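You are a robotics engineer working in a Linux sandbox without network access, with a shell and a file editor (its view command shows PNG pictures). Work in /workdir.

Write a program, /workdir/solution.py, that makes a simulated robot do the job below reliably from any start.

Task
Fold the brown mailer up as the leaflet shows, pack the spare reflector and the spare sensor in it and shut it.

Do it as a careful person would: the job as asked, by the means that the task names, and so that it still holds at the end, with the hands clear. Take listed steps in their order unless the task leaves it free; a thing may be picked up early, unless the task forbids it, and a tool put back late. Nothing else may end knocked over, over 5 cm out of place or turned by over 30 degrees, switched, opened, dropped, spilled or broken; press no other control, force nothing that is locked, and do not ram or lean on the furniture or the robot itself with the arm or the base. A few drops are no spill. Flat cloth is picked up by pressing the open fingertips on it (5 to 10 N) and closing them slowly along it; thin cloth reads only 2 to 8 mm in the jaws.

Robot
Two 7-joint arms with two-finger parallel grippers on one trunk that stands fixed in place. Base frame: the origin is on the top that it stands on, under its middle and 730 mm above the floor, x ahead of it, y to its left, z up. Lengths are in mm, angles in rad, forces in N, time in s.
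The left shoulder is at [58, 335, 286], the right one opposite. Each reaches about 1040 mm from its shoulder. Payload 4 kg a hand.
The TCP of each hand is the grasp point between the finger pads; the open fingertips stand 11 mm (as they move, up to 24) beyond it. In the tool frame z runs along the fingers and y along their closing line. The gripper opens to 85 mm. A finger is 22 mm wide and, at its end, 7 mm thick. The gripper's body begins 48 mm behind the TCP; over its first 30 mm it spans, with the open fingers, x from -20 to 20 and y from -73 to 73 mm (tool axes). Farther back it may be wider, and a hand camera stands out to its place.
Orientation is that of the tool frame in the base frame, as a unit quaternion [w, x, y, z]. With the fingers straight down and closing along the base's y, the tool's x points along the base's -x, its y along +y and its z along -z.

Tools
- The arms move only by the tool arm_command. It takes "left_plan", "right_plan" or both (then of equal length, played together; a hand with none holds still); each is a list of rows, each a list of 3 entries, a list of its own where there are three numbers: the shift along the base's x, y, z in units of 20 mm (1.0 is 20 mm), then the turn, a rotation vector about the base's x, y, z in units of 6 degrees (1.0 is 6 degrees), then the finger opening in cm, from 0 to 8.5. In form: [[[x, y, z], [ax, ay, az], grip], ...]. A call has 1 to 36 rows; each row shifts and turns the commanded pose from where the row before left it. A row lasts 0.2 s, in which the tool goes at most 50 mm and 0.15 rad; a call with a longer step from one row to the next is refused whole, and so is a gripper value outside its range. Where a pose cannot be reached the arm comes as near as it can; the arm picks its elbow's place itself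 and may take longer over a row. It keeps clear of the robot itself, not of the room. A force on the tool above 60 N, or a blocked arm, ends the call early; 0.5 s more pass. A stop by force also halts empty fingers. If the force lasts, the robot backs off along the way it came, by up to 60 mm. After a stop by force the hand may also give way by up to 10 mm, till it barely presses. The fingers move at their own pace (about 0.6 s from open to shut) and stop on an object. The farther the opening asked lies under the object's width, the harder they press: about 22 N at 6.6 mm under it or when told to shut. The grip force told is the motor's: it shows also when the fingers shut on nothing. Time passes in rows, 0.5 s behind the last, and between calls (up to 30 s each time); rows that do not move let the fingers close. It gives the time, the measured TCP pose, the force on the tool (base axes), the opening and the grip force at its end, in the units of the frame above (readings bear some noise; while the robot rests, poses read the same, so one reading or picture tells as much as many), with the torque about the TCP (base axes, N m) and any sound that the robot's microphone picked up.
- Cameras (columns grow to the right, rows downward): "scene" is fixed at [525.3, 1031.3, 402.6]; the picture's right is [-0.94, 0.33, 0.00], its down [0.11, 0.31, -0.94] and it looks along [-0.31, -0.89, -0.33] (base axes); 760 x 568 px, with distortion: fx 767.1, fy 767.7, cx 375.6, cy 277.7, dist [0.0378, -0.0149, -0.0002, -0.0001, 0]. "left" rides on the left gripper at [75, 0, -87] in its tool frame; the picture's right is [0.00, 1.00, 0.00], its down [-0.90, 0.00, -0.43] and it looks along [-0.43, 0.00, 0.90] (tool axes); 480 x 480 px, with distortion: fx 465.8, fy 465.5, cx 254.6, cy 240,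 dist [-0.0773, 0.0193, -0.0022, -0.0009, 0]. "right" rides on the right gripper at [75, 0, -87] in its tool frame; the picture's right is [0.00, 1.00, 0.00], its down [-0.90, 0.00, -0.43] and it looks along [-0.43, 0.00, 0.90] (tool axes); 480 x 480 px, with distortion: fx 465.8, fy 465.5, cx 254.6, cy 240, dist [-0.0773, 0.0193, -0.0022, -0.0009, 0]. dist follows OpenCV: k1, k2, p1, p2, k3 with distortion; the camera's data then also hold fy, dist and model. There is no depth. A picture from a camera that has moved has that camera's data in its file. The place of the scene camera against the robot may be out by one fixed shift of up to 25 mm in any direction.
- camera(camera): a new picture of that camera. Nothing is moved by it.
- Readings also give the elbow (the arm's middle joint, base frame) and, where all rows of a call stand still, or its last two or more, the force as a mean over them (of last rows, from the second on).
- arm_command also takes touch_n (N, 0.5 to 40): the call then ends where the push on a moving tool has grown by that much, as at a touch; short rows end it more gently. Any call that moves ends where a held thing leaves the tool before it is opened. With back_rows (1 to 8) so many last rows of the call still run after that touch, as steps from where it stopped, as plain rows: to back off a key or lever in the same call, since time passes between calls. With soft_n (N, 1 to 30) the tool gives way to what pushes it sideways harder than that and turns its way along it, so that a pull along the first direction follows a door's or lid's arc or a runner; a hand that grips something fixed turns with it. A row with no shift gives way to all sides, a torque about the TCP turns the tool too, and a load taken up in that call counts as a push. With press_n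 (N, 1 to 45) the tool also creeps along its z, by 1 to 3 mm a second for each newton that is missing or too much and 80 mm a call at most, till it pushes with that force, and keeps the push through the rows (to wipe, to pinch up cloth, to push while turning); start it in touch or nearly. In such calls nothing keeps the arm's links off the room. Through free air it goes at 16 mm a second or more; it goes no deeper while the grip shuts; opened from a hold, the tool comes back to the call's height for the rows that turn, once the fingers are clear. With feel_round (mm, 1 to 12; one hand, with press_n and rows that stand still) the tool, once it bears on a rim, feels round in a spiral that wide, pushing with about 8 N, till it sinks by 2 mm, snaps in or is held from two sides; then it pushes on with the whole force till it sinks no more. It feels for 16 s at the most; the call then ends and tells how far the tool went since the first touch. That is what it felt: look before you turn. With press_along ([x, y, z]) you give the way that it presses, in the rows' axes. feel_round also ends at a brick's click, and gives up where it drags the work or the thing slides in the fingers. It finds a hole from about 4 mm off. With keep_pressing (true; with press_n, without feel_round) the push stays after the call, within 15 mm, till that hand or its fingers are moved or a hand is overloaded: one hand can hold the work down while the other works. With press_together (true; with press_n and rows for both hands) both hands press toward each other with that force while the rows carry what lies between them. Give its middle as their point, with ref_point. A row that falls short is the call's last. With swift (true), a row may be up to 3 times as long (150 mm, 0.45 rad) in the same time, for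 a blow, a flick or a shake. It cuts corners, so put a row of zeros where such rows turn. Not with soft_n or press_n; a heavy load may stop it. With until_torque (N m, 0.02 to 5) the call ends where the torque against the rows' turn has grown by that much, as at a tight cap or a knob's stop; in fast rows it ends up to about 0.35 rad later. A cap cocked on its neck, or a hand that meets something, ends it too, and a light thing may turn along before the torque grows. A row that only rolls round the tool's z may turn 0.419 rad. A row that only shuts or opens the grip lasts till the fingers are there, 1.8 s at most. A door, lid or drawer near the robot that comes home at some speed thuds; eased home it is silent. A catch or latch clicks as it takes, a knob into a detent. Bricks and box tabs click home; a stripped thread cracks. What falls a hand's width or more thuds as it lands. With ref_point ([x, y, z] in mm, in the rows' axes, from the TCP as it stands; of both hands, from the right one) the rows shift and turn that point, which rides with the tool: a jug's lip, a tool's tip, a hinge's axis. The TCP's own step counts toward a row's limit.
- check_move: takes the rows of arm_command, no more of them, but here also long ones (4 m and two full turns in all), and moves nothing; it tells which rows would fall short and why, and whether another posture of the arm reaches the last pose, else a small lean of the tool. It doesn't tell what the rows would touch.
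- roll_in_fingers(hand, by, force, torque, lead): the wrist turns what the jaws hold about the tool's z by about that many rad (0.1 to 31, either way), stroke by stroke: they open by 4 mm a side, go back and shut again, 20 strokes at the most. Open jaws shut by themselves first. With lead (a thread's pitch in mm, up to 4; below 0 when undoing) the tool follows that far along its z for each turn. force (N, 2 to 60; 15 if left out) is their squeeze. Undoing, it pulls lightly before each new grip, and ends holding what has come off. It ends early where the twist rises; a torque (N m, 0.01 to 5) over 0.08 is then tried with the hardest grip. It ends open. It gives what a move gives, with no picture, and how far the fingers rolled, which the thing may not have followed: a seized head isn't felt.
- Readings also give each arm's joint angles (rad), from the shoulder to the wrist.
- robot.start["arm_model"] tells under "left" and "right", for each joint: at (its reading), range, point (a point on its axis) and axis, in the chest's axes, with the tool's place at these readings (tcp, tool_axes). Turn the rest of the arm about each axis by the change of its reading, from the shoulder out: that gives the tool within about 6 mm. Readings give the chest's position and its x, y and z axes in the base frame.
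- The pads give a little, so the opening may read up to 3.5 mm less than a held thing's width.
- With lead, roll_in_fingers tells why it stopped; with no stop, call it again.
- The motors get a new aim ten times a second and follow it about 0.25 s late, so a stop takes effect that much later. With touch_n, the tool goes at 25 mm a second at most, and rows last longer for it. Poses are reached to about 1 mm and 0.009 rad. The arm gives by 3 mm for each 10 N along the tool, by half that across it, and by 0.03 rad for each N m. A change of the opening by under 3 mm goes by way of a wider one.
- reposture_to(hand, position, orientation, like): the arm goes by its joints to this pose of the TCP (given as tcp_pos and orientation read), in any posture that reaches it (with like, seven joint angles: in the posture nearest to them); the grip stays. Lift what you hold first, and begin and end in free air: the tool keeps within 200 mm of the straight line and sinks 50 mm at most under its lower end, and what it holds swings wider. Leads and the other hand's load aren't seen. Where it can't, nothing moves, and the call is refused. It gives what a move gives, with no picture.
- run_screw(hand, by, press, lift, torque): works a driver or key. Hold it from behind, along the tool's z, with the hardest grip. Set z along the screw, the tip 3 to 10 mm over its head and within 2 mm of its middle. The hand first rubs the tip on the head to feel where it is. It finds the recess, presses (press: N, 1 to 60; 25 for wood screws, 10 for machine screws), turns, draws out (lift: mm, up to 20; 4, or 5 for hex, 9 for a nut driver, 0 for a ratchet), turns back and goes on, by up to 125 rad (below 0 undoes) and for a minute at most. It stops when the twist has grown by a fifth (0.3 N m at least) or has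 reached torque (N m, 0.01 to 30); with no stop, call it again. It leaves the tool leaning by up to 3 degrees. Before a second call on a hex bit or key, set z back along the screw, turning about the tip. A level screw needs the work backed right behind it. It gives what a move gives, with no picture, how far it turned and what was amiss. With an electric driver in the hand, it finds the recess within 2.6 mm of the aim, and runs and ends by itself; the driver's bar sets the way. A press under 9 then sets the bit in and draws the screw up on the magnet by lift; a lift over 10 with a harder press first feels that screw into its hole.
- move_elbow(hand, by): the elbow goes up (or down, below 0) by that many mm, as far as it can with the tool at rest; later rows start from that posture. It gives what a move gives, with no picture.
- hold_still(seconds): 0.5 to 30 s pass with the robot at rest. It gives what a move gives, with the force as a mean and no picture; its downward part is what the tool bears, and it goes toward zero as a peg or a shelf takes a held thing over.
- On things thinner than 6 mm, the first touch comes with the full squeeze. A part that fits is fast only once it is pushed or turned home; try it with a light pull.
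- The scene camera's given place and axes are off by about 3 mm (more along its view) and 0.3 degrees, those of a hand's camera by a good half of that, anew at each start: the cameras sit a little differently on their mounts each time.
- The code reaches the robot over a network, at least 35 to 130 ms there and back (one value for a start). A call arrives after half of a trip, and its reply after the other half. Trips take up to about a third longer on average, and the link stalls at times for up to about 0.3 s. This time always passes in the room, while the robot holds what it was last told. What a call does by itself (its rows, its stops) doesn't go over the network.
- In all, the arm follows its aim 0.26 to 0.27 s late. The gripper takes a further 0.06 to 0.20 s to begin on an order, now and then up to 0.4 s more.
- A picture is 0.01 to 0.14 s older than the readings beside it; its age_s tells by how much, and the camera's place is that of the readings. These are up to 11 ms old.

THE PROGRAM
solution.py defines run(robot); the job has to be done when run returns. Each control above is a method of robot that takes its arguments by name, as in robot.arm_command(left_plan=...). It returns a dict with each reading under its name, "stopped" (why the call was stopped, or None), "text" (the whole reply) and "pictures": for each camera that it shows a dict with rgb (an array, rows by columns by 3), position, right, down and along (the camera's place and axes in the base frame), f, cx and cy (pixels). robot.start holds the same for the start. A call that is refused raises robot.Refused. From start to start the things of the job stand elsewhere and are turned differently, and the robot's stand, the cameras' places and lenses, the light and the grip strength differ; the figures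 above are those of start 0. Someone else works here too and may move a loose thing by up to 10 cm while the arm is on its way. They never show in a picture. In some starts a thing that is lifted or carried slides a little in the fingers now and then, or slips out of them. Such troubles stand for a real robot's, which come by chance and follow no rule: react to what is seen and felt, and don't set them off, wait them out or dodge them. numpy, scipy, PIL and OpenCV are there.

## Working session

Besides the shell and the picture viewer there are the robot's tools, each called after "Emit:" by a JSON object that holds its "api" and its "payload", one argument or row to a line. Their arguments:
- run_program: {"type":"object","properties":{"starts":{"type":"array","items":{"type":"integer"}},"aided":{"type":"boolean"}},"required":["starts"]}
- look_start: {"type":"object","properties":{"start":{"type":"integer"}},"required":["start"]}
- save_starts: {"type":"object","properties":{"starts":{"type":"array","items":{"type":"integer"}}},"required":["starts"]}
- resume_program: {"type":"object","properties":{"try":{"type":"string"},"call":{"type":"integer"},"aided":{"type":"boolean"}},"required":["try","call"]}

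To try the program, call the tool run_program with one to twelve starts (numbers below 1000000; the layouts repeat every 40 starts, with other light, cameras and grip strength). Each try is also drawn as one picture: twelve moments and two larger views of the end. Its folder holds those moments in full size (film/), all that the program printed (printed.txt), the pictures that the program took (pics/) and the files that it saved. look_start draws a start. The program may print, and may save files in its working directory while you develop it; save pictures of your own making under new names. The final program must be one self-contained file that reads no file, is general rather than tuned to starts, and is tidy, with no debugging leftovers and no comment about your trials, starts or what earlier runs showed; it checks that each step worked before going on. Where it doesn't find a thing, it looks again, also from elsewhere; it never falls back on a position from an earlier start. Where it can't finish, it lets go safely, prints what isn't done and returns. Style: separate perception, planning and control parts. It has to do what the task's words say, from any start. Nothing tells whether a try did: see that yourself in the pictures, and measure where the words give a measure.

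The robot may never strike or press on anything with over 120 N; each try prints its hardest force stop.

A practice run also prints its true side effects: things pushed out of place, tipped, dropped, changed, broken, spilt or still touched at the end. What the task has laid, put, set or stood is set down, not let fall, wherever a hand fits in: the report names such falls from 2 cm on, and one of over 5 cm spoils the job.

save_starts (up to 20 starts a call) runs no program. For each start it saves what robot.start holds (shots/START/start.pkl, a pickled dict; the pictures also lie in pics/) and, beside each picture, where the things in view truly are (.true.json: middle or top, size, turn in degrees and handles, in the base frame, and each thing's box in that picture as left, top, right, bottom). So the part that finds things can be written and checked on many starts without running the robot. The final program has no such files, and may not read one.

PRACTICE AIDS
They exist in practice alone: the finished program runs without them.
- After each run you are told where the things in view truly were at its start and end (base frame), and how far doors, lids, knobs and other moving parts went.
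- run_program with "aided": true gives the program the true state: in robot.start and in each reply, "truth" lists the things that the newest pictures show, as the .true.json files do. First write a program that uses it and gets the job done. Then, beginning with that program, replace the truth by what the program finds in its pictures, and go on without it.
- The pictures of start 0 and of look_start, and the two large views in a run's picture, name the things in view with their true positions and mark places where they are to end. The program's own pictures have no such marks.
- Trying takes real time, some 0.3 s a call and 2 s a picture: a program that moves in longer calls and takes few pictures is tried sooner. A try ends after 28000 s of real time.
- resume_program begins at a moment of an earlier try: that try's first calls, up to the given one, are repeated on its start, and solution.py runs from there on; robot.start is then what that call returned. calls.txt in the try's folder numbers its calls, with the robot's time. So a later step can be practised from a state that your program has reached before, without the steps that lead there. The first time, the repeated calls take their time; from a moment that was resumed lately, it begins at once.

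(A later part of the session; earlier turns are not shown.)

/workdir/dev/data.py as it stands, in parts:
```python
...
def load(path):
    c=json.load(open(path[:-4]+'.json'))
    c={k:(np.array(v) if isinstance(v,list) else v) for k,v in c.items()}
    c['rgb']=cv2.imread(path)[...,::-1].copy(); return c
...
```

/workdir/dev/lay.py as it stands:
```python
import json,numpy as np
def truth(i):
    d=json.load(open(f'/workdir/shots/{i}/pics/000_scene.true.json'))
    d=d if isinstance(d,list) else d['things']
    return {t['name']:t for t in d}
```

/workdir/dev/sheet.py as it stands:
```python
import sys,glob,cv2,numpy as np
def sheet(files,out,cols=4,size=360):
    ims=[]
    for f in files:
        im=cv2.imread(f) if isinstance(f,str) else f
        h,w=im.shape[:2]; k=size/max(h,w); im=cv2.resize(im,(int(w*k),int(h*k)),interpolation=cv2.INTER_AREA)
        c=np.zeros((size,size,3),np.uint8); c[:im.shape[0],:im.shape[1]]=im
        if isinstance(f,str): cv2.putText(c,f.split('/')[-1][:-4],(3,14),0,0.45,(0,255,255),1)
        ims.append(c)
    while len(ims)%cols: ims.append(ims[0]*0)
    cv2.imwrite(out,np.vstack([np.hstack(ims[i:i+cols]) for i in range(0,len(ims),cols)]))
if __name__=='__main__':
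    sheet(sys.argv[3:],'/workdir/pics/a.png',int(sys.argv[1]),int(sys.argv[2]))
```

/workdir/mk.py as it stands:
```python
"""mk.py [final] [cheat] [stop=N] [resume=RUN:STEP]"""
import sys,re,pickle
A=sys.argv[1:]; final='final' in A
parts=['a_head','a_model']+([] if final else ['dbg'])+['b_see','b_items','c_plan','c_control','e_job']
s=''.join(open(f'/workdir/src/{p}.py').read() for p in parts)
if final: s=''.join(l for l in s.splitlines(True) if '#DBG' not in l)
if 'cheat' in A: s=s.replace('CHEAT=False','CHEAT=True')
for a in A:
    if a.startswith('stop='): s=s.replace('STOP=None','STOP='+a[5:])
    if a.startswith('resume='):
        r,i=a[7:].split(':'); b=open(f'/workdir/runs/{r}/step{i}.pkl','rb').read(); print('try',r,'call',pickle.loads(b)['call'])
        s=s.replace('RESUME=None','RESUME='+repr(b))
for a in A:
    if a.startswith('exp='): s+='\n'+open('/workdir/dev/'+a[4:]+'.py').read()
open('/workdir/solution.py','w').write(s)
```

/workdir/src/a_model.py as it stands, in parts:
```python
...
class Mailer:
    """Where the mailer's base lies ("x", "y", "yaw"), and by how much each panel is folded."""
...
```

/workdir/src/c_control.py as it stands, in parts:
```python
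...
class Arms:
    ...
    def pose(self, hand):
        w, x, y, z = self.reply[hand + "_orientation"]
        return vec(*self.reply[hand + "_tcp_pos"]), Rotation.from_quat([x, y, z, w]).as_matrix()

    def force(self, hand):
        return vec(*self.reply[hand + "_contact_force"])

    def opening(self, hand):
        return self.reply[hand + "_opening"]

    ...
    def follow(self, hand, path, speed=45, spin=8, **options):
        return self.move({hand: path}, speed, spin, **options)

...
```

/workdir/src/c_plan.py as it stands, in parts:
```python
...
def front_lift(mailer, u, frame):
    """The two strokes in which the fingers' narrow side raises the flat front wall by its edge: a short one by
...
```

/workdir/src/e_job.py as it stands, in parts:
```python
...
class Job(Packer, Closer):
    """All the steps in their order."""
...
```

```bash
cd /workdir && cat dev/dry.py; ls dev; ls shots | tr '\n' ' '
```

```text
"""dry run of solution.py without perception: reach, joint limits, hand-hand distance, easel and wall.  N or N:dx:dy:dyaw"""
import sys; sys.path.insert(0,'/workdir/dev')
from fake import Fake
from lay import truth
from data import true_values
import numpy as np
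for arg in sys.argv[1:]:
    n,*off=map(int,arg.split(':'))
    G={}; exec(compile(open('/workdir/solution.py').read(),'sol','exec'),G); T=truth(n); print('start',arg)
    f=Fake(n,(280,0,90)); f.check_move=lambda **k:dict(text='ok'); f.truth=f.start['truth']=[]
    rev=n in(3,9); WALL=640
    def local(P):
        e=T['leaflet']; return (P-G['vec'](*e['centre'][:2],0))@G['turn'](G['UP'],e['yaw'])
    def easel_gap(balls):
        L=local(balls[:,:3]); a=L[:,1]+96.5; z=L[:,2]; s=G['unit'](G['vec'](190,265)); t=np.clip(a*s[0]+z*s[1],0,326)
        d=np.hypot(a-t*s[0],z-t*s[1]); d=np.where((a*s[1]-z*s[0]>0)&(z<265)&(a>0),0,d)
        return (np.hypot(d,np.maximum(abs(L[:,0])-210,0))-balls[:,3]).min()
    def survey(s):
        [s.mirrored_views(*p) for p in G['SURVEY']]; v=true_values(T)
        for k,d in zip(('x','y','yaw'),off): v[k]+=d
        s.mailer=G['Mailer'](v); P=G['BENCH'].points; b=(P[...,0]<(WALL if rev else 350))&(P[...,0]>-60)
        if rev:
            L=local(P); b&=~((L[...,0]<210)&(L[...,1]>-96)); b&=(L[...,0]<915)&(P[...,1]<T['leaflet']['centre'][1]+240)
        s.site=G['Site'](b,rev); s.arms.homes={G['HAND'][k]:G['vec'](360,s.site.flank(k,250),330) for k in (1,-1)}; print({k:(round(p['x']),round(p['y'])) for k,p in s.site.places.items()})
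        s.items={k:G['Item'](k,T['spare '+k]['centre'],T['spare '+k]['yaw']) for k in G['Item'].SIZES if 'spare '+k in T}
    def glance(s,sides,doubts=None,shift=0): s.mailer=s.mailer.changed(doubts or {})
    G['Surveyor'].survey=survey; G['Worker'].glance=glance; G['Eyes'].view=lambda s,h:None
    G['fit_outline']=lambda v,it,*a:(1,it); G['judge_item']=lambda *a:(1,1)
    sw=G['Folder'].seat_wall; G['Folder'].seat_wall=lambda s,h,w:sw(s,h,w) or True
    cy=G['Folder'].carry
    def carry(s,h,st):
        if rev:
            A=[s.mailer]+[s.mailer.changed(x.place()) for x in st]; g=[]
            for a,b in zip(A,A[1:]):
                for k in np.linspace(0,1,5):
                    P=np.vstack([np.linspace(p,q,8) for o in G['between'](a,b,k).outlines().values() for p,q in zip(o,np.roll(o,1,0))]); g.append(easel_gap(np.c_[P,0*P[:,0]]))
            print('   carry: card-easel',round(g[0]),round(min(g)))
        cy(s,h,st)
    G['Folder'].carry=carry
    def req(c,t):
        if not c and not any(w in t for w in('missed','bear','click')): print('   req',t)
    G['require']=req
    op=G['Arms'].opening; G['Arms'].opening=lambda s,h:op(s,h)+(8 if op(s,h) in(43,33) else 0)
    ac=f.arm_command; FIX=G['robot_balls']()
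    def hook(h,p,R,g,bad):
        b=G['hand_balls']((p,R,g)); v={'robot':G['gap'](b,FIX)}
        if rev: v.update(easel=easel_gap(b),wall=WALL-(b[:,0]+b[:,3]).max())
        for k,e in v.items():
            if e<10: bad[h+' '+k]=min(bad.get(h+' '+k,99),round(e))
    f.hook=hook
    def arm(**k):
        import io,contextlib
        o=io.StringIO()
        with contextlib.redirect_stdout(o): r=ac(**k)
        for h in('left_plan','right_plan'):
            for row in k.get(h,[]): assert np.linalg.norm(row[0])<=2.5 and np.linalg.norm(row[1])*6<=8.59 and 0<=row[2]<=8.5,row
        f.rows+=len(k.get('left_plan') or k.get('right_plan'))+3
        if o.getvalue():
            fr=sys._getframe(1)
            while fr.f_code.co_name in("move","follow","both","travel","look","go","feel"): fr=fr.f_back
            print(fr.f_code.co_name,fr.f_lineno,o.getvalue().strip().replace('np.float64','').replace('array',''))
        return r
    f.arm_command=arm; f.rows=0
    G['run'](f); print('calls',f.n,'time',f.rows*.2)
base.py
cam.py
data.py
dry.py
ed.py
fake.py
lay.py
lib.py
log.txt
m.py
model.py
p1.py
p2.py
p3.py
p4.py
probe.py
rec.pkl
record.py
roll_stats.py
s1.py
s2.py
s3.py
scan.py
sheet.py
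sim_pass.py
sim_pass2.py
t_bench.py
t_col.py
t_flat.py
t_item.py
t_item0.py
t_mos.py
t_plan.py
t_res.py
t_track.py
top.py
x1.py
x_again.py
x_again2.py
x_drift.py
x_edge.py
x_el.py
x_elbow.py
0 1 10 11 12 129 13 130 131 132 133 134 135 136 137 138 139 14 140 141 142 143 144 145 146 147 148 149 15 150 151 152 153 154 155 156 157 158 159 16 160 161 162 163 164 165 166 167 168 169 17 18 19 2 20 21 22 23 24 25 26 27 28 29 3 30 31 32 33 34 35 36 37 38 39 4 5 6 7 8 85 9 90 93 
```

```bash
cd /workdir && cat dev/fake.py dev/lay.py; python3 - <<'E'
import pickle,glob,numpy as np
rows=[]
for d in sorted(glob.glob('shots/*'),key=lambda x:int(x.split('/')[1])):
    s=pickle.load(open(d+'/start.pkl','rb')); n=int(d.split('/')[1])
    for h in('left','right'):
        p=s[h+'_tcp_pos']
        if abs(p[1])>480 or p[0]<150: print(n,n%40,h,p,'el',s[h+'_elbow'],[round(x,2) for x in s[h+'_joint angles']])
E
```

```text
"""dry run: python dev/fake.py prog.py [start]  -> reach, joint limits, hand-hand distance"""
import sys,pickle,json; sys.path.insert(0,'/workdir/dev')
from model import *
import model
class Fake:
    class Refused(Exception): pass
    def __init__(s,n,box):
        s.start=pickle.load(open(f'/workdir/shots/{n}/start.pkl','rb')); s.start['left_elbow']=s.start['right_elbow']=[60,0,600]; s.st=dict(s.start); s.n=0
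        s.q={h:A(s.start[h+'_joint angles']) for h in('left','right')}
        s.p={h:(A(s.start[h+'_tcp_pos']),q2R(s.start[h+'_orientation']),85) for h in s.q}
        s.truth=[dict(name='brown mailer',centre=[box[0],box[1],2],yaw=box[2],tilt=0)]+[dict(name='brown mailer '+k,now=90) for k in SH]; s.start['truth']=s.truth
    def camera(s,camera): s.n+=1; return dict(truth=s.truth,pictures={camera:None},stopped=None,text='')
    def reposture_to(s,hand,position,orientation,like):
        s.p[hand]=(A(position,float),q2R(orientation),s.p[hand][2]); s.q[hand]=A(like); s.st.update({hand+'_tcp_pos':position,hand+'_orientation':orientation,hand+'_joint angles':like}); return dict(s.st)
    def hold_still(s,**k): return s.st
    def arm_command(s,**k):
        s.n+=1; P={h:k[h+'_plan'] for h in s.q if h+'_plan' in k}; bad={}; hh=1e9
        for i in range(len(next(iter(P.values())))):
            for h,rows in P.items():
                d,t,g=rows[i]; p,R,_=s.p[h]; p=p+A(d)*20; R=rv(rad(A(t)*6))@R; s.p[h]=(p,R,g*10)
                s.q[h],e=ik(h,p,R,s.q[h]); w=wrist(h,p,R)
                s.hook(h,p,R,g*10,bad)
                if e>1: bad[h+' ik']=max(bad.get(h+' ik',0),round(e))
                if w<252: bad[h+' wrist']=min(bad.get(h+' wrist',999),round(w))
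                if abs(s.q[h][6])>2.85: bad[h+' j7']=round(s.q[h][6],2)
                if abs(s.q[h][5])>1.95: bad[h+' j6']=round(s.q[h][5],2)
            if np.linalg.norm(s.p['left'][0]-s.p['right'][0])<300 and i%2==0: hh=min(hh,handhand(s.p['left'],s.p['right']))
        if hh<35: bad['hh']=round(hh)
        if bad: print('   !!',s.n,bad,{h:s.p[h][0] for h in P})
        for h,(p,R,g) in s.p.items(): s.st.update({h+'_tcp_pos':list(p),h+'_orientation':R2q(R),h+'_opening':g,h+'_joint angles':list(s.q[h]),h+'_contact_force':[0,0,30],h+'_elbow':[60,0,600]})
        s.st.update(stopped=None,text='',truth=s.truth); return dict(s.st)
if __name__=='__main__':
    G={}; exec(open(sys.argv[1]).read(),G); pr=print
    G['print']=lambda *a,**k:None
    f=Fake(int(sys.argv[2]) if len(sys.argv)>2 else 14,(280,0,90)); G['run'](f); print('calls',f.n)
import json,numpy as np
def truth(i):
    d=json.load(open(f'/workdir/shots/{i}/pics/000_scene.true.json'))
    d=d if isinstance(d,list) else d['things']
    return {t['name']:t for t in d}
0 0 left [460.7, 594.8, 271.5] el [232.7, 394.4, 666.9] [-0.31, 0.45, 0.42, 1.42, -0.19, 1.31, -2.39]
1 1 right [459.7, -553.3, 298.1] el [220.6, -356.3, 673.2] [-0.13, 0.39, 0.57, 1.45, -0.21, 1.36, -2.43]
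4 4 left [475.8, 515.3, 331.5] el [220.5, 331.0, 677.4] [0.01, 0.38, 0.66, 1.37, -0.23, 1.47, -2.5]
5 5 right [97.8, -802.6, 289.0] el [139.5, -497.6, 662.0] [-1.08, 0.45, 0.65, 1.41, -0.27, 1.37, -1.41]
8 8 right [237.0, -627.5, 250.5] el [101.8, -376.3, 700.1] [-0.76, 0.15, 0.31, 1.89, -0.05, 1.11, -2.04]
9 9 right [62.5, -677.0, 319.4] el [62.0, -372.7, 704.6] [-1.42, 0.1, 0.17, 1.72, -0.02, 1.33, -1.55]
10 10 right [435.0, -493.1, 250.8] el [205.0, -317.7, 681.1] [0.13, 0.34, 0.73, 1.72, -0.24, 1.18, -2.48]
12 12 right [166.3, -662.2, 279.5] el [87.4, -383.3, 702.8] [-1.01, 0.13, 0.29, 1.81, -0.04, 1.2, -1.83]
16 16 right [353.4, -534.8, 341.7] el [109.9, -346.5, 704.9] [-0.22, 0.11, 0.44, 1.64, -0.05, 1.4, -2.47]
17 17 left [211.0, 780.8, 287.3] el [147.7, 481.4, 669.1] [-1.02, 0.42, 0.36, 1.4, -0.15, 1.34, -1.76]
20 20 right [69.4, -805.4, 269.7] el [105.5, -505.3, 663.4] [-1.28, 0.44, 0.42, 1.45, -0.18, 1.3, -1.43]
21 21 right [522.4, -541.7, 233.0] el [290.2, -351.1, 637.9] [-0.06, 0.57, 0.62, 1.4, -0.34, 1.27, -2.43]
22 22 right [397.0, -501.3, 291.7] el [149.5, -331.3, 698.9] [0.03, 0.2, 0.62, 1.71, -0.12, 1.26, -2.53]
24 24 right [398.0, -547.3, 290.2] el [167.2, -350.9, 692.7] [-0.16, 0.26, 0.53, 1.65, -0.14, 1.28, -2.42]
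26 26 right [69.7, -805.6, 241.8] el [103.0, -514.6, 661.8] [-1.3, 0.46, 0.39, 1.5, -0.18, 1.22, -1.43]
27 27 right [379.1, -499.4, 320.0] el [121.3, -335.4, 701.7] [0.0, 0.14, 0.57, 1.69, -0.07, 1.34, -2.56]
32 32 right [431.6, -616.5, 311.9] el [210.5, -398.9, 675.6] [-0.38, 0.4, 0.42, 1.37, -0.16, 1.41, -2.34]
85 5 right [464.7, -591.8, 261.9] el [238.6, -392.1, 661.6] [-0.33, 0.46, 0.39, 1.44, -0.17, 1.28, -2.41]
90 10 right [221.2, -767.7, 442.9] el [118.8, -482.5, 672.2] [-1.18, 0.39, 0.09, 0.93, -0.04, 1.82, -1.9]
130 10 right [83.6, -797.2, 463.3] el [-49.8, -553.0, 626.5] [1.06, -0.64, 1.73, 0.85, -2.42, -2.04, 1.09]
132 12 right [165.9, -662.2, 297.9] el [81.3, -376.1, 704.7] [-1.01, 0.11, 0.28, 1.77, -0.03, 1.26, -1.84]
137 17 left [322.9, 494.0, 247.8] el [92.4, 341.5, 703.6] [-0.19, 0.07, 0.4, 2.0, -0.03, 1.08, -2.54]
140 20 right [443.6, -552.8, 306.9] el [208.0, -358.5, 681.4] [-0.14, 0.35, 0.56, 1.47, -0.19, 1.37, -2.43]
143 23 left [66.9, 801.0, 271.7] el [75.6, 498.4, 671.5] [-1.44, 0.41, 0.18, 1.45, -0.08, 1.28, -1.51]
144 24 right [504.2, -582.0, 250.7] el [280.4, -372.8, 641.5] [-0.18, 0.56, 0.58, 1.36, -0.3, 1.32, -2.38]
146 26 right [468.4, -623.3, 259.7] el [253.4, -410.0, 651.8] [-0.36, 0.51, 0.44, 1.36, -0.22, 1.31, -2.34]
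147 27 right [478.7, -580.8, 254.9] el [253.0, -380.0, 657.9] [-0.22, 0.49, 0.51, 1.44, -0.24, 1.28, -2.39]
152 32 right [451.4, -513.0, 324.3] el [199.5, -330.9, 681.7] [0.04, 0.33, 0.67, 1.47, -0.2, 1.42, -2.5]
154 34 right [363.0, -511.2, 333.7] el [107.2, -338.5, 705.0] [-0.07, 0.1, 0.54, 1.67, -0.05, 1.38, -2.53]
157 37 right [121.0, -671.0, 320.9] el [66.3, -371.0, 705.2] [-1.34, 0.1, 0.07, 1.71, -0.01, 1.33, -1.74]
160 0 left [507.8, 545.9, 247.2] el [278.2, 353.0, 646.7] [-0.08, 0.53, 0.6, 1.42, -0.3, 1.29, -2.43]
161 1 right [474.1, -578.8, 305.4] el [244.7, -366.8, 661.9] [-0.17, 0.46, 0.61, 1.33, -0.26, 1.43, -2.38]
163 3 left [511.7, 533.3, 268.4] el [278.0, 329.2, 644.8] [0.04, 0.54, 0.78, 1.38, -0.38, 1.37, -2.4]
164 4 left [481.7, 576.0, 298.3] el [250.1, 364.4, 656.3] [-0.15, 0.48, 0.63, 1.33, -0.28, 1.42, -2.38]
165 5 right [506.2, -568.0, 277.5] el [275.7, -359.3, 646.3] [-0.11, 0.54, 0.66, 1.32, -0.32, 1.39, -2.39]
169 9 right [62.4, -677.4, 321.9] el [62.0, -372.7, 704.7] [-1.36, 0.1, 0.23, 1.71, -0.02, 1.33, -1.55]
```

```bash
cd /workdir && ls shots/130 shots/130/pics; python3 dev/sheet.py 3 480 shots/130/pics/000_scene.png shots/130/pics/000_right.png shots/130/pics/000_left.png runs/080_start130/film/0*0.png 2>&1 | tail -1; ls runs/080_start130/film
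```

```text
shots/130:
pics
start.pkl

shots/130/pics:
000_left.json
000_left.png
000_left.true.json
000_right.json
000_right.png
000_right.true.json
000_scene.json
000_scene.png
000_scene.true.json
AttributeError: 'NoneType' object has no attribute 'shape'
00_0s.png
01_22s.png
02_69s.png
03_98s.png
04_131s.png
05_171s.png
06_239s.png
07_302s.png
08_378s.png
09_472s.png
10_622s.png
11_741s.png
```

```bash
cd /workdir && python3 dev/sheet.py 2 760 shots/130/pics/000_scene.png shots/130/pics/000_right.png runs/080_start130/film/00_0s.png runs/080_start130/film/01_22s.png; cat shots/130/pics/000_scene.true.json | python3 -c "
import json,sys
d=json.load(sys.stdin); d=d if isinstance(d,list) else d['things']
for t in d:
    if 'mailer ' not in t['name']: print({k:v for k,v in t.items() if k in('name','centre','top','size','yaw')})"
```

```text
{'name': 'brown mailer', 'centre': [227.0, -67.0, 2.0], 'size': [216.0, 133.0, 3.0], 'yaw': 85.0}
{'name': 'spare reflector', 'centre': [82.0, 166.0, 9.0], 'size': [82.0, 52.0, 18.0], 'yaw': 148.0}
{'name': 'spare sensor', 'centre': [171.0, -426.0, 11.0], 'size': [82.0, 42.0, 21.0], 'yaw': 168.0}
{'name': 'dustpan', 'centre': [370.0, -900.0, 399.0], 'size': [343.0, 245.0, 64.0], 'yaw': -90.0}
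```

View /workdir/pics/a.png

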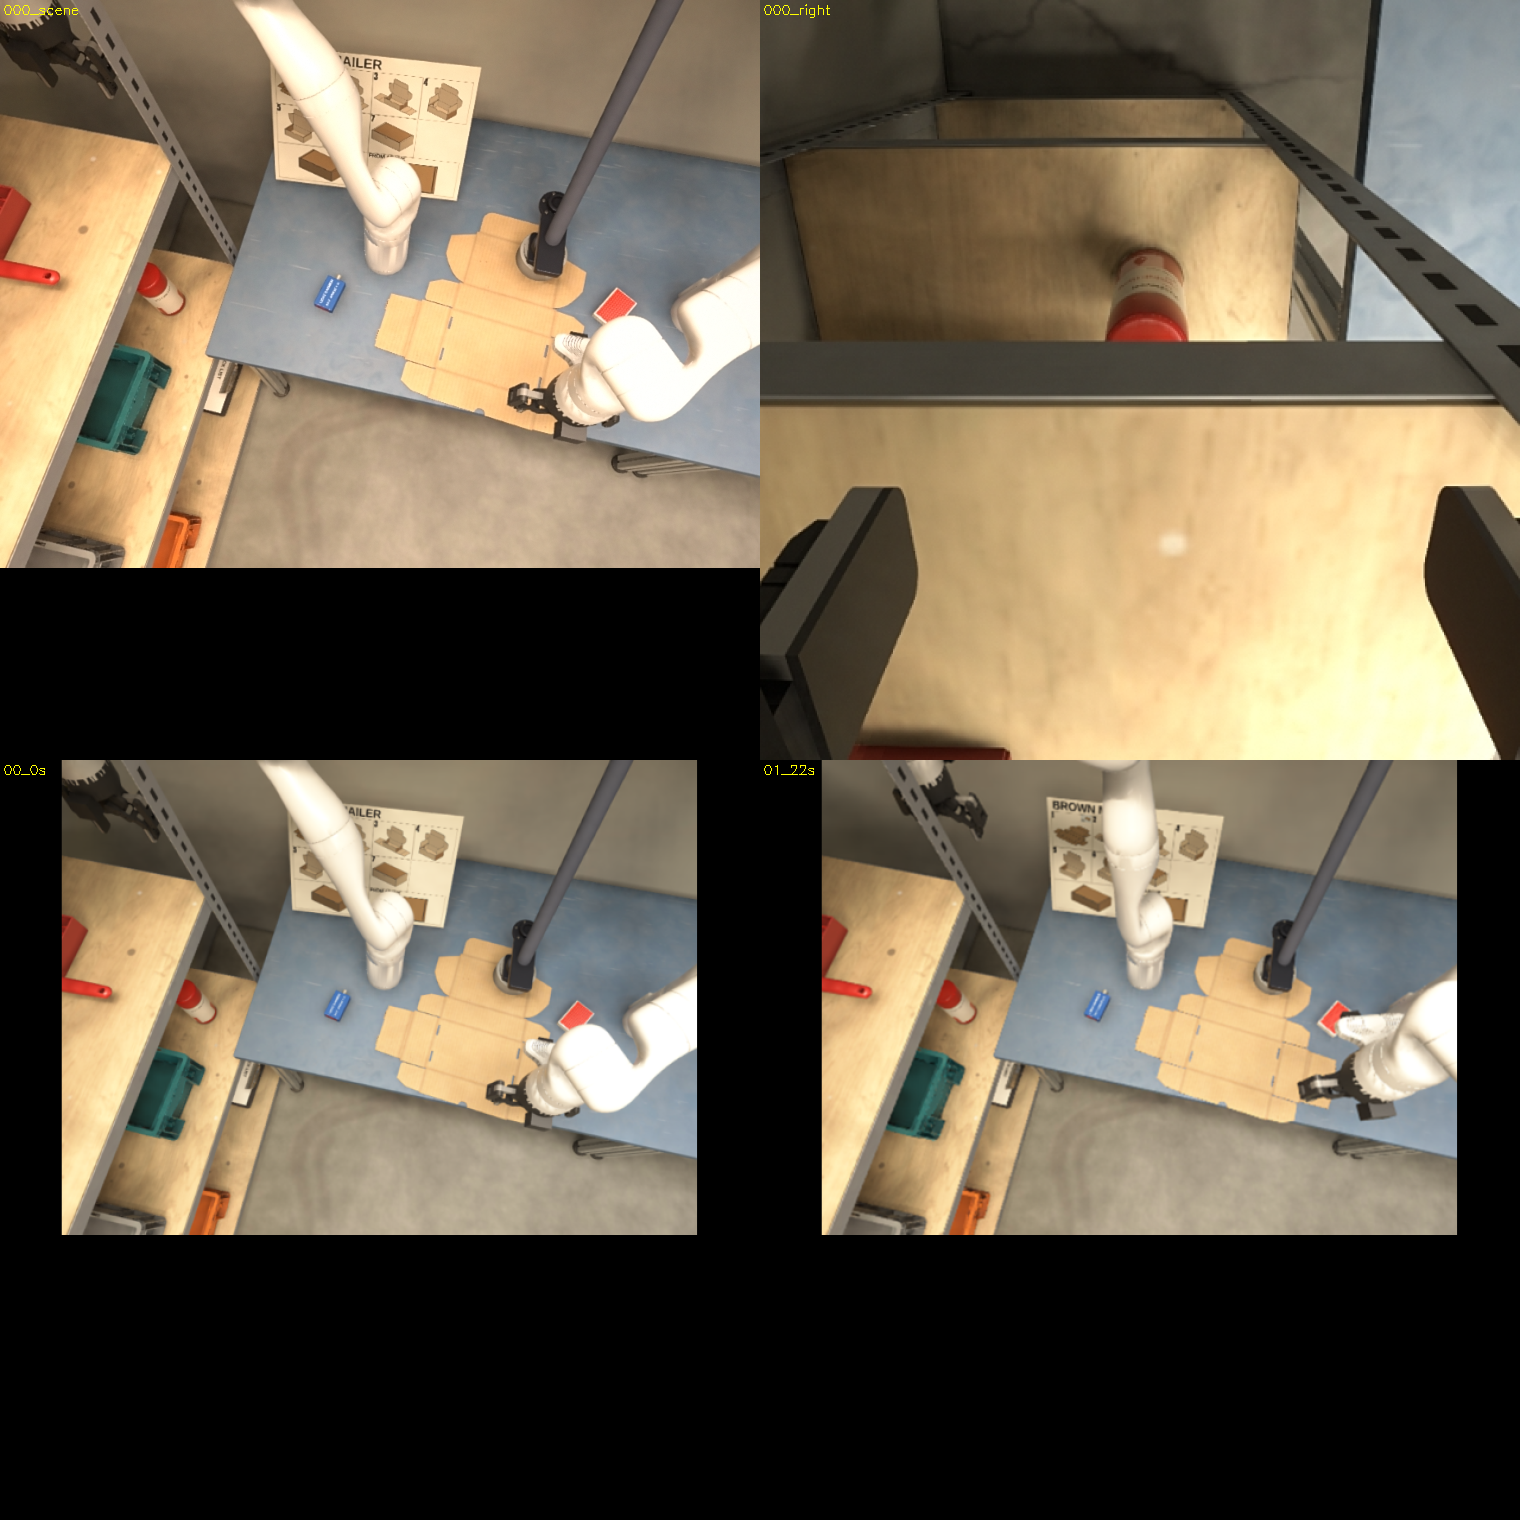

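```bash
cd /workdir && for s in 130 142; do echo == $s; grep -B4 -A3 "does not stay up" runs/080_start$s/log.txt | cut -c1-220; done; echo == 143; grep -B5 -A3 "has not come" runs/080_start143/log.txt | cut -c1-220; echo == 145;  grep -B12 -A8 "no hand can" runs/080_start145/log.txt | cut -c1-200; grep -h "fold_front_wall.*F=.*fe=" runs/07[45]_*/log.txt runs/080*/log.txt | cut -c1-150 | grep OFF
```

```text
== 130
#79 fold_front_wall:1618 l 304,37,42 e2,0,14 F2,4,32 g0 | F=162 rfe=-79 lfe=-79 
#80 fold_front_wall:1619 l 380,36,77 F0,2,3 g0 | F=67 rfe=-39 lfe=-39 
#81 fold_front_wall:1621 l 364,150,250 g85 sw-61 r 367,-150,252 g85 sw-67 | 
SEEN#83 fold_front_wall:1621 mis=0.006 277.1,0.4,90.6 F=69 rfe=-39 lfe=-36
FAILED fold_front_wall the front wall does not stay up
#84 attempt:1319 l 393,141,390 e-3,-1,0 g85 sw-49 r 402,-140,390 e3,-2,0 g85 sw-56 | 
SEEN#86 attempt:1319 mis=0.000 277.2,0.2,90.5 F=69 rfe=-39 lfe=-39
#88 pin:1282 r 224,-15,19 e-2,0,-5 g85 | 
== 142
#63 fold_front_wall:1618 r 306,-37,41 e4,0,14 F8,-6,24 g0 | F=162 B=0 rfe=-79 lfe=-79 
#64 fold_front_wall:1619 r 376,-37,78 g0 | F=71 rfe=-38 lfe=-38 
#65 fold_front_wall:1621 l 364,150,251 g85 r 361,-150,250 g85 sw-71 | 
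SEEN#67 fold_front_wall:1621 mis=0.003 277.4,-0.4,89.8 F=72 rfe=-39 lfe=-36
FAILED fold_front_wall the front wall does not stay up
#68 attempt:1319 l 399,138,392 g85 r 395,-141,392 g85 sw-56 | 
SEEN#70 attempt:1319 mis=0.001 278.1,-0.2,89.8 F=72 rfe=-39 lfe=-39
#72 pin:1282 r 226,-14,25 g85 | 
== 143
#77 pin:1282 r 226,-19,22 e-2,-4,-2 g85 | 
#78 pin:1283 r 228,-15,14 e0,0,10 F-2,-4,28 g86 | 
#79 fold_front_wall:1610 l 391,42,94 g60 | F=36 
#80 fold_front_wall:1611 l 365,151,250 g85 sw-57 | 
SEEN#81 fold_front_wall:1611 mis=0.004 278.8,-0.8,89.9 F=24 OFF F:24/36
FAILED fold_front_wall the blank has not come to the work place
#82 hands_off:1310 r 228,-16,199 g85 | 
#83 attempt:1319 l 399,138,390 g85 sw-49 r 399,-144,389 g85 | 
SEEN#85 attempt:1319 mis=0.001 278.9,-0.3,89.9 F=35 rfe=3 lfe=2
== 145
check left left hand would fall short: row 9, 10, 11, 12, 13, 14, 15 (row 9: the arm would meet the robot's body; short by 311.0 mm and 0.0 rad; another posture of the arm reaches the last pose)
  no: left 180 42 -12 0 12.0 [174.2 240.6  25.6]
check left left hand would fall short: row 3, 4, 5, 6, 7 (row 3: the arm would meet the robot's body; short by 326.0 mm and 0.0 rad; another posture of the arm reaches the last pose)
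  no: left 0 48 -12 0 0 [173.3 262.6  24.8]
check left left hand would fall short: row 3, 4, 5, 6, 7, 8 (row 3: the arm would meet the robot's body; short by 339.0 mm and 0.0 rad; another posture of the arm reaches the last pose)
  no: left 0 54 0 0 -12.0 [182.9 260.8  23.8]
check left left hand would fall short: row 3, 4, 5, 6, 7 (row 3: the arm would meet the robot's body; short by 301.0 mm and 0.0 rad; another posture of the arm reaches the last pose)
  no: left 0 48 -12 15 0 [180.8 275.6  24.8]
check left left hand would fall short: row 8, 9, 10, 11, 12, 13 (row 8: the arm would meet the robot's body; short by 341.0 mm and 0.0 rad; another posture of the arm reaches the last pose)
  no: left 180 36 22 0 0 [168.3 244.2  26.1]
#57 views_from:1332 l 309,203,330 g85 | 
ITEM#58 find:1373 reflector [168.3 252.6] 72 [0.89] err [2.3 1.6] 0 z9.0 t0
FAILED clear_away no hand can take the reflector
#59 go_home:1190 r 349,-319,331 g85 | 
REPOSTURE right [ 359.9 -249.1  330.5] sw7 None
#61 attempt:1319 l 377,79,388 g85 r 323,-197,390 g85 | 
SEEN#63 attempt:1319 mis=0.013 232.8,-35.6,78.7 F=0
#64 stand_by:1379 r 350,-320,301 g85 | 
check left left hand would fall short: row 5, 6, 7, 8, 9, 10, 11 (row 5: the arm would meet the robot's body; short by 304.0 mm and 0.0 rad; another posture of the arm reaches the last pose)
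  no: left 180 36 0 0 0 [165.6 244.2  26.1]
check left left hand would fall short: row 5, 6, 7, 8, 9, 10, 11 (row 5: the arm would meet the robot's body; short by 307.0 mm and 0.0 rad; another posture of the arm reaches the last pose)
```

```bash
cd /workdir && for d in runs/07[345]_* runs/080_*; do grep -h -A1 "F=16[0-9]" $d/log.txt | grep fold_front | cut -c1-110 | sed "s/^/${d#runs/} /" | awk 'NR%2==0'; done; sed -n '/STEP 1/,/STEP 3/p' runs/080_start145/log.txt | grep -v "^check\|^  no:" | cut -c1-200
```

```text
073_start1 #63 fold_front_wall:1612 l 380,35,76 g0 sw54 | F=87 rfe=-39 lfe=-39 
073_start14 #47 fold_front_wall:1612 l 377,36,74 g0 | F=87 rfe=-39 lfe=-39 
073_start20 #63 fold_front_wall:1612 l 379,35,77 g0 | F=82 rfe=-39 lfe=-39 
073_start43 #95 fold_front_wall:1612 r 479,-186,77 g0 | F=82 rfe=-38 lfe=-38 
073_start49 #92 fold_front_wall:1612 r 478,-321,76 g0 | F=87 rfe=-39 lfe=-39 
073_start9 #91 fold_front_wall:1612 r 479,-328,76 g0 | F=86 rfe=-38 lfe=-38 
074_start112 #64 fold_front_wall:1617 l 378,36,76 g0 sw72 | F=87 rfe=-39 lfe=-39 
074_start114 #88 fold_front_wall:1617 r 379,-34,77 g0 | F=68 rfe=-38 lfe=-38 
074_start114 #105 fold_front_wall:1617 l 376,34,75 g0 | F=92 rfe=-41 lfe=-41 
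074_start118 #45 fold_front_wall:1617 l 379,36,75 g0 | F=87 rfe=-39 lfe=-39 
074_start80 #63 fold_front_wall:1617 l 379,32,77 g0 | F=86 rfe=-39 lfe=-39 
074_start82 #60 fold_front_wall:1617 l 377,36,75 g0 | F=86 rfe=-39 lfe=-39 
074_start84 #71 fold_front_wall:1617 l 376,36,77 g0 | F=82 rfe=-38 
074_start86 #111 fold_front_wall:1617 l 383,34,76 g0 | F=82 rfe=-39 lfe=-39 
074_start87 #63 fold_front_wall:1617 l 382,33,76 g0 | F=86 rfe=-39 lfe=-39 
074_start88 #63 fold_front_wall:1617 l 378,37,75 g0 | F=87 rfe=-39 lfe=-39 
074_start89 #91 fold_front_wall:1617 r 478,-323,77 g0 | F=86 rfe=-39 lfe=-39 
074_start91 #52 fold_front_wall:1617 r 379,-36,76 g0 sw-56 | F=86 rfe=-39 lfe=-39 
074_start98 #63 fold_front_wall:1617 l 381,34,76 g0 | F=82 rfe=-39 lfe=-39 
075_start81 #81 fold_front_wall:1619 l 379,36,76 g0 | F=86 rfe=-39 lfe=-39 
075_start83 #88 fold_front_wall:1619 r 478,-186,75 g0 sw-56 | F=86 rfe=-38 lfe=-38 
075_start85 #57 fold_front_wall:1619 l 378,35,76 g0 | F=82 rfe=-39 lfe=-39 
075_start90 #59 fold_front_wall:1619 l 378,33,77 g0 | F=86 rfe=-39 lfe=-39 
075_start92 #58 fold_front_wall:1619 l 378,36,75 g0 | F=87 rfe=-39 lfe=-39 
075_start93 #80 fold_front_wall:1619 l 379,36,75 g0 | F=82 rfe=-39 lfe=-39 
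075_start94 #45 fold_front_wall:1619 l 379,35,75 g0 | F=87 rfe=-39 lfe=-39 
075_start95 #64 fold_front_wall:1619 l 377,35,76 g0 | F=86 rfe=-39 lfe=-39 
075_start96 #60 fold_front_wall:1619 l 379,34,76 g0 | F=86 rfe=-39 lfe=-39 
075_start97 #66 fold_front_wall:1619 l 375,38,76 g0 sw-53 | F=86 rfe=-39 lfe=-39 
075_start99 #61 fold_front_wall:1619 l 380,35,75 g0 | F=87 rfe=-39 lfe=-39 
080_start129 #78 fold_front_wall:1619 r 479,-321,75 g0 | F=86 rfe=-38 lfe=-38 
080_start130 #80 fold_front_wall:1619 l 380,36,77 F0,2,3 g0 | F=67 rfe=-39 lfe=-39 
080_start130 #97 fold_front_wall:1619 l 378,37,76 g0 | F=92 rfe=-42 lfe=-42 
080_start141 #62 fold_front_wall:1619 l 379,37,75 g0 | F=82 rfe=-39 lfe=-39 
080_start142 #64 fold_front_wall:1619 r 376,-37,78 g0 | F=71 rfe=-38 lfe=-38 
080_start142 #80 fold_front_wall:1619 l 378,35,77 g0 | F=92 rfe=-41 lfe=-41 
080_start143 #95 fold_front_wall:1619 l 380,34,76 g0 | F=82 rfe=-39 lfe=-39 
080_start144 #60 fold_front_wall:1619 l 378,35,75 g0 | F=87 rfe=-39 lfe=-39 
080_start145 #130 fold_front_wall:1619 l 379,38,76 g0 | F=86 rfe=-38 lfe=-38 
080_start146 #61 fold_front_wall:1619 l 379,34,75 g0 | y=0 F=87 rfe=-39 lfe=-39 
080_start147 #77 fold_front_wall:1619 l 378,37,77 g0 sw58 | F=82 rfe=-39 lfe=-39 
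080_start156 #95 fold_front_wall:1619 l 377,36,76 g0 | F=82 rfe=-39 lfe=-39 
080_start157 #53 fold_front_wall:1619 l 378,36,77 g0 | F=82 rfe=-38 lfe=-38 
080_start85 #57 fold_front_wall:1619 l 378,36,76 g0 | F=87 rfe=-39 lfe=-39 
STEP 1 making room call=13 clock=28
#14 go_home:1190 r 299,-239,401 g85 EL23,-390,700 | 
REPOSTURE right [ 359.9 -249.8  330. ] sw5 None
#16 stand_by:1379 r 349,-320,301 g85 | 
#57 views_from:1332 l 309,203,330 g85 | 
ITEM#58 find:1373 reflector [168.3 252.6] 72 [0.89] err [2.3 1.6] 0 z9.0 t0
FAILED clear_away no hand can take the reflector
#59 go_home:1190 r 349,-319,331 g85 | 
REPOSTURE right [ 359.9 -249.1  330.5] sw7 None
#61 attempt:1319 l 377,79,388 g85 r 323,-197,390 g85 | 
SEEN#63 attempt:1319 mis=0.013 232.8,-35.6,78.7 F=0
#64 stand_by:1379 r 350,-320,301 g85 | 
grasp reflector left 180 36 0 0 12.0 [273.8 320.   61.1]
#71 approach:1422 l 166,202,83 g85 sw109 | 
#72 go_home:1190 l 166,200,330 g85 | 
REPOSTURE left [360.2 250.4 330.5] sw5 None
#74 approach:1425 l 165,201,84 g85 sw78 | 
ITEM#75 approach:1429 reflector [167.1 251.9] 72 [0.96, 0.7] err [1.1 0.9] 0 z9.0 t0
#76 transfer:1446 l 169,219,55 g85 sw73 | 
#77 transfer:1447 l 175,239,26 g85 sw65 | 
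#78 transfer:1448 l 175,239,26 g52 sw65 | 
#79 transfer:1454 l 274,319,60 g52 | 
#80 transfer:1456 l 273,319,26 e0,-1,3 g52 | stopped in row 10 (left hand): the force on the tool changed by as much as was asked; the commanded pose now lies on the row's line, as far along as the to
#81 transfer:1464 l 314,320,133 g61 | 
ITEM#82 transfer:1470 reflector [261.9 318.1] -2 [0.88, 0.78, 1.0] err [-0.1 -0.9] -2 z9.0 t0
STEP 2 making room call=82 clock=95
STEP 3 turning the blank round call=82 clock=95
STEP 10 packing the sensor call=284 clock=599
#285 stand_by:1379 l 350,320,301 g61 | 
grasp sensor right 0 34 0 0 0 [274.8 -36.4 114.5]
#287 approach:1422 r 248,-324,84 g67 | 
ITEM#288 approach:1429 sensor [ 230.7 -370.8] 72 [0.77, 0.76] err [-0.2  1.4] 0 z11.0 t0
#289 transfer:1446 r 238,-343,56 g67 | 
#290 transfer:1447 r 233,-361,26 g67 | 
#291 transfer:1448 r 233,-361,26 g42 | 
#292 transfer:1454 r 276,-37,114 g42 | 
#293 transfer:1456 r 276,-37,30 e1,0,5 g42 | stopped in row 23 (right hand): the force on the tool changed by as much as was asked; the commanded pose now lies on the row's line, as far along as the t
#294 transfer:1464 r 315,-36,138 g51 | 
ITEM#295 transfer:1470 sensor [259.4 -36.5] -0 [0.81, 0.62, 1.0] err [-5.1 -0.4] -1 z14.0 t0
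STEP 11 the tuck flap call=295 clock=629
#296 crease_tuck:1789 l 387,143,390 g85 r 393,-139,390 g85 | 
SEEN#298 crease_tuck:1789 mis=0.000 270.1,0.9,90.8 Lid=-1
#299 hold_wall:1746 r 295,-104,108 e-3,-1,2 g40 | 
#300 hold_wall:1747 r 297,-102,46 F0,0,4 g10 | y=3 
#301 crease_tuck:1801 l 174,56,293 g60 | 
#302 crease_tuck:1802 l 178,54,245 g3 | T=2 
#303 crease_tuck:1805 l 187,54,188 e1,0,4 F2,-4,2 g3 | x=269 Lid=-23 T=108 
#304 crease_tuck:1807 l 309,58,248 g40 | x=271 Lid=2 T=54 
#305 crease_tuck:1809 l 346,234,301 g40 | 
#306 release_wall:1759 r 297,-103,143 g35 | lT=91 
#307 crease_tuck:1812 l 387,143,390 g85 r 392,-138,390 g85 | 
SEEN#309 crease_tuck:1812 mis=0.002 270.2,3.4,90.8 Lid=1 T=51
STEP 12 shutting the lid call=309 clock=666
#310 enter_wings:1824 l 215,165,200 e2,3,-1 g70 r 218,-157,203 g70 | 
#311 enter_wings:1825 l 211,150,167 g3 r 215,-143,167 g3 | x=276 Lid=9 
#312 enter_wings:1828 l 260,96,163 F0,4,0 g3 sw47 r 262,-88,163 F0,-4,0 g3 sw49 | y=5 rW=96 lW=95 
#313 enter_wings:1833 l 299,97,125 F0,4,-1 g3 sw62 r 302,-87,125 F1,-3,3 g3 sw62 | Lid=37 
#314 enter_wings:1834 l 312,99,93 F2,3,0 g3 sw60 r 317,-89,92 F-2,-4,3 g3 sw59 | rW=94 lW=93 
#315 leave_wing:1838 r 356,-89,106 g22 sw51 | y=3 lW=88 
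#316 leave_wing:1839 r 398,-183,167 g0 | Lid=54 
#317 shut_lid:1855 r 333,-183,229 e0,3,-1 g0 | 
#318 shut_lid:1856 r 205,2,117 g0 sw105 | 
#319 shut_lid:1857 r 212,4,107 F-1,1,3 g0 sw106 | 
#320 leave_wing:1838 l 354,102,106 g22 sw50 | rW=88 
#321 leave_wing:1839 l 392,196,166 g0 | 
#322 shut_lid:1859 l 355,6,179 g0 | 
#323 shut_lid:1861 l 355,6,149 F2,0,1 g0 | T=69 
#324 shut_lid:1861 l 347,5,142 F4,0,1 g0 | T=86 
#325 shut_lid:1861 l 339,5,138 F4,1,2 g0 sw45 | T=102 
#326 shut_lid:1861 l 334,4,134 F4,1,2 g0 | T=111 
#327 shut_lid:1863 l 338,4,123 F3,0,1 g0 r 214,3,105 F-5,-1,6 g0 sw107 | Lid=60 
#328 shut_lid:1863 l 342,4,111 F4,-1,1 g0 sw46 r 216,3,102 F-4,-1,8 g0 sw107 | Lid=66 
#329 shut_lid:1863 l 346,5,102 F4,1,1 g0 r 217,3,100 F-5,-1,6 g0 sw105 | Lid=70 T=109 
#330 shut_lid:1863 l 348,5,96 F3,-1,0 g0 r 218,3,99 e-2,0,4 F-4,-1,8 g0 sw107 | Lid=73 T=107 
#331 shut_lid:1863 l 350,4,94 F3,0,0 g0 r 218,3,98 e-2,1,5 F-5,-3,12 g0 sw104 | T=104 
#332 shut_lid:1864 l 359,5,150 g0 | Lid=77 T=92 
#333 shut_lid:1865 r 220,4,94 e-1,1,4 F-3,-3,9 g0 sw105 | Lid=82 
#334 shut_lid:1866 l 318,5,100 g0 | Lid=90 T=87 
#335 shut_lid:1867 l 319,4,87 e-1,0,3 F-1,2,8 g0 | Lid=97 T=82 
#336 shut_lid:1868 l 316,135,184 g0 r 224,-127,191 g0 | lI=89 
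#338 shut_lid:1870 l 342,178,191 g85 r 348,-170,189 g85 | 
SEEN#340 shut_lid:1870 mis=0.000 275.3,2.7,90.9 Lid=99 OFF rfe:83/90
#341 hands_off:1310 l 341,180,200 g85 | 
#342 hands_off:1310 r 348,-172,200 g85 | 
```

```bash
cd /workdir && cat > dev/x_pin.py <<'E'
def run(robot):
    job=Job(robot); a=job.arms; m=Mailer(dict(x=232.9,y=-35.6,yaw=78.7))
    short,long=front_lift(m,40,(0,0,0)); a.aim['left']=short[0][:2]; a.grip['left']=0
    def show(t): print(t,'L',a.pose('left')[0],a.force('left'),'R',a.pose('right')[0],a.force('right'),a.reply['right_wrist_torque'],a.opening('right'),a.reply.get('stopped'))
    show('start')
    pts=short[1:]
    last=short[0]
    for w in pts:
        n=max(1,int(np.ceil(np.linalg.norm(w[0]-last[0])/4)))
        for k in range(1,n+1):
            a.follow('left',[(last[0]+(w[0]-last[0])*k/n,w[1],0)],4.1); show(k)
        last=w
E
python3 mk.py exp=x_pin
```

```text
(no output)
```

Emit:
{"api": "resume_program", "payload": {
  "try": "080_start145",
  "call": 94,
  "aided": true
}}

```text
start 145: the program ran to its end; ended at 132 s after 17 calls; force stops 0; side effects: mailer is still touched; mailer front is still touched; picture: runs/081_start145/film.png
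truly, at the start (base frame, mm): brown mailer middle [233.0, -36.0, 2.0], turned 79.0 degrees; spare reflector middle [166.0, 251.0, 9.0], turned 72.0 degrees; brown mailer inside top [229.0, -35.0, 3.0], turned 79.0 degrees; spare sensor middle [233.0, -366.0, 11.0], turned 72.0 degrees; brown mailer right front ear middle [355.0, 77.0, 2.0], turned to -0.0 degrees (shut 90.0, open 0.0); brown mailer left front ear middle [302.0, -187.0, 2.0], turned to -0.0 degrees (shut 90.0, open 0.0); brown mailer right wall top middle [268.0, 135.0, 2.0], turned to 0.0 degrees (shut 90.0, open 0.0); brown mailer front wall middle [329.0, -55.0, 2.0], turned to 0.0 degrees (shut 90.0, open 0.0); brown mailer right outer wall middle [261.0, 101.0, 2.0], turned to 0.0 degrees (shut 90.0, open 0.0); brown mailer right inner wall middle [275.0, 169.0, 2.0], turned to 0.0 degrees (shut 90.0, open 0.0); brown mailer left wall top middle [199.0, -208.0, 2.0], turned to 0.0 degrees (shut 90.0, open 0.0); brown mailer left inner wall middle [192.0, -241.0, 2.0], turned to 0.0 degrees (shut 90.0, open 0.0); brown mailer left outer wall middle [206.0, -173.0, 2.0], turned to 0.0 degrees (shut 90.0, open 0.0); brown mailer right back ear middle [165.0, 115.0, 2.0], turned to 0.0 degrees (shut 90.0, open 0.0)
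truly, at the end (base frame, mm): brown mailer middle [231.0, -34.0, 2.0], turned 79.0 degrees; spare reflector middle [262.0, 320.0, 9.0], turned 179.0 degrees; brown mailer inside top [227.0, -34.0, 3.0], turned 79.0 degrees; brown mailer front wall middle [322.0, -52.0, 19.0], turned to 33.5 degrees (shut 90.0, open 0.0); brown mailer back wall middle [135.0, -15.0, 2.0], turned to 0.0 degrees (shut 90.0, open 0.0); brown mailer right front ear middle [347.0, 80.0, 18.0], turned to 0.0 degrees (shut 90.0, open 0.0); brown mailer right back ear middle [162.0, 117.0, 2.0], turned to 0.0 degrees (shut 90.0, open 0.0); brown mailer right outer wall middle [258.0, 103.0, 2.0], turned to 0.0 degrees (shut 90.0, open 0.0); brown mailer right wall top middle [265.0, 137.0, 2.0], turned to -0.0 degrees (shut 90.0, open 0.0); brown mailer lid middle [40.0, 3.0, 2.0], turned to -0.0 degrees (shut 90.0, open 0.0); brown mailer right lid wing middle [62.0, 122.0, 2.0], turned to 0.0 degrees (shut 90.0, open 0.0); brown mailer right inner wall middle [271.0, 171.0, 2.0], turned to -0.0 degrees (shut 90.0, open 0.0); brown mailer left outer wall middle [204.0, -172.0, 2.0], turned to 0.0 degrees (shut 90.0, open 0.0); brown mailer left wall top middle [197.0, -206.0, 2.0], turned to -0.0 degrees (shut 90.0, open 0.0); brown mailer left lid wing middle [15.0, -115.0, 2.0], turned to -0.0 degrees (shut 90.0, open 0.0); brown mailer tuck flap middle [-51.0, 21.0, 2.0], turned to -0.0 degrees (shut 90.0, open 0.0)
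truly, parts that move: brown mailer right front ear turns from 90 (shut) to 0 (open) degrees: -0 at the start, -0 to -0 on the way, 0 at the end; brown mailer left front ear turns from 90 (shut) to 0 (open) degrees: -0 at the start, -0 to -0 on the way, -0 at the end; brown mailer right wall top turns from 90 (shut) to 0 (open) degrees: 0 at the start, 0 to 0 on the way, -0 at the end; brown mailer front wall turns from 90 (shut) to 0 (open) degrees: 0 at the start, 0 to 33.5 on the way, 33.5 at the end; brown mailer right outer wall turns from 90 (shut) to 0 (open) degrees: 0 at the start, 0 to 0 on the way, 0 at the end; brown mailer right inner wall turns from 90 (shut) to 0 (open) degrees: 0 at the start, 0 to 0 on the way, -0 at the end; brown mailer left wall top turns from 90 (shut) to 0 (open) degrees: 0 at the start, 0 to 0 on the way, -0 at the end; brown mailer left inner wall turns from 90 (shut) to 0 (open) degrees: 0 at the start, 0 to 0 on the way, 0 at the end
start L [383.9 -24.9  26.9] [ 0.8  0.3 -0.3] R [198.6  13.2  12.9] [ 1.  -7.6 38.5] [-0.38, 0.11, -0.01] 86.1 None
1 L [384.  -25.1  23.7] [-0.6 -0.6 -0.8] R [198.6  13.2  12.9] [ 0.5 -7.4 38.2] [-0.45, 0.15, 0.03] 86.1 None
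2 L [385.1 -25.6  20.3] [-0.3  0.7  1.1] R [198.6  13.3  12.9] [ 1.5 -6.4 38.5] [-0.44, 0.11, 0.02] 86.1 None
1 L [385.1 -25.6  20.4] [ 0.1 -0.4 -0.7] R [198.6  13.3  12.9] [ 1.8 -7.4 38.2] [-0.43, 0.14, 0.04] 86.1 None
1 L [381.1 -24.1  20.2] [-0.1  0.   0. ] R [198.6  13.3  12.9] [ 1.3 -7.5 38. ] [-0.41, 0.11, 0.03] 86.1 None
2 L [379.1 -23.5  20.8] [ 1.8 -1.8  0.3] R [198.6  13.3  12.9] [ 0.1 -6.8 38.3] [-0.46, 0.14, 0.05] 86.1 None
3 L [378.8 -23.1  21.8] [ 5.8 -3.   0.4] R [198.6  13.4  12.9] [-0.4 -6.4 37.6] [-0.43, 0.14, 0.03] 86.1 None
4 L [378.3 -22.6  22.5] [10.3 -2.5 -0.2] R [198.3  13.7  12.9] [ 0.2 -6.  38.5] [-0.44, 0.17, 0.04] 86.1 None
5 L [377.8 -21.7  22.5] [12.8 -2.8  0.3] R [197.5  14.   12.8] [-2.3 -6.4 37.6] [-0.49, 0.14, 0.09] 86.1 None
1 L [377.1 -21.3  26.6] [14.3 -2.1 -1.2] R [197.   14.4  12.8] [-2.9 -6.  37.4] [-0.47, 0.15, 0.08] 86.1 None
2 L [376.2 -21.1  29.3] [15.  -2.3 -0.9] R [196.7  14.5  12.8] [-1.8 -4.5 38.2] [-0.47, 0.15, 0.06] 86.1 None
3 L [375.6 -20.7  33.1] [15.6 -0.9 -0.7] R [196.5  14.6  12.8] [-3.1 -4.7 37. ] [-0.47, 0.14, 0.1] 86.1 None
1 L [374.4 -20.6  37.3] [14.6 -0.3 -1.4] R [196.4  14.7  12.8] [-2.6 -4.3 38.1] [-0.46, 0.17, 0.03] 86.1 None
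2 L [373.1 -20.8  41.2] [16.  -1.9 -1.2] R [196.3  14.7  12.8] [-3.1 -5.1 37.7] [-0.44, 0.14, 0.04] 86.1 None
3 L [371.7 -20.2  45.2] [16.3 -1.9  0.8] R [196.2  14.8  12.8] [-3.1 -4.8 37.3] [-0.48, 0.16, -0.01] 86.1 None
1 L [370.3 -19.9  48.6] [17.3 -1.5  1.9] R [196.2  14.8  12.8] [-3.  -5.  37.5] [-0.5, 0.17, 0.0] 86.1 None
2 L [368.3 -19.5  52.8] [15.4 -0.2  3.2] R [196.2  14.8  12.8] [-3.4 -5.  37.8] [-0.46, 0.15, -0.01] 86.1 None
3 L [366.6 -19.2  55.6] [14.9  0.   3.8] R [196.1  14.9  13. ] [-3.4 -4.7 37.8] [-0.46, 0.19, 0.04] 86.1 None
```

```bash
cd /workdir && cat > dev/x_pin.py <<'E'
def run(robot):
    job=Job(robot); a=job.arms; m=Mailer(dict(x=232.9,y=-35.6,yaw=78.7))
    short,long=front_lift(m,40,(0,0,0)); a.aim['left']=short[0][:2]; a.grip['left']=0
    def show(t): print(t,'L',a.pose('left')[0],a.force('left'),'R',a.pose('right')[0],a.force('right'),a.reply['right_wrist_torque'],a.opening('right'),a.reply.get('stopped'))
    show('start')
    a.follow('left',short[1:],4); show('same')
E
python3 mk.py exp=x_pin; sed -n 92,96p runs/080_start145/printed.txt
```

```text
(no output)
```

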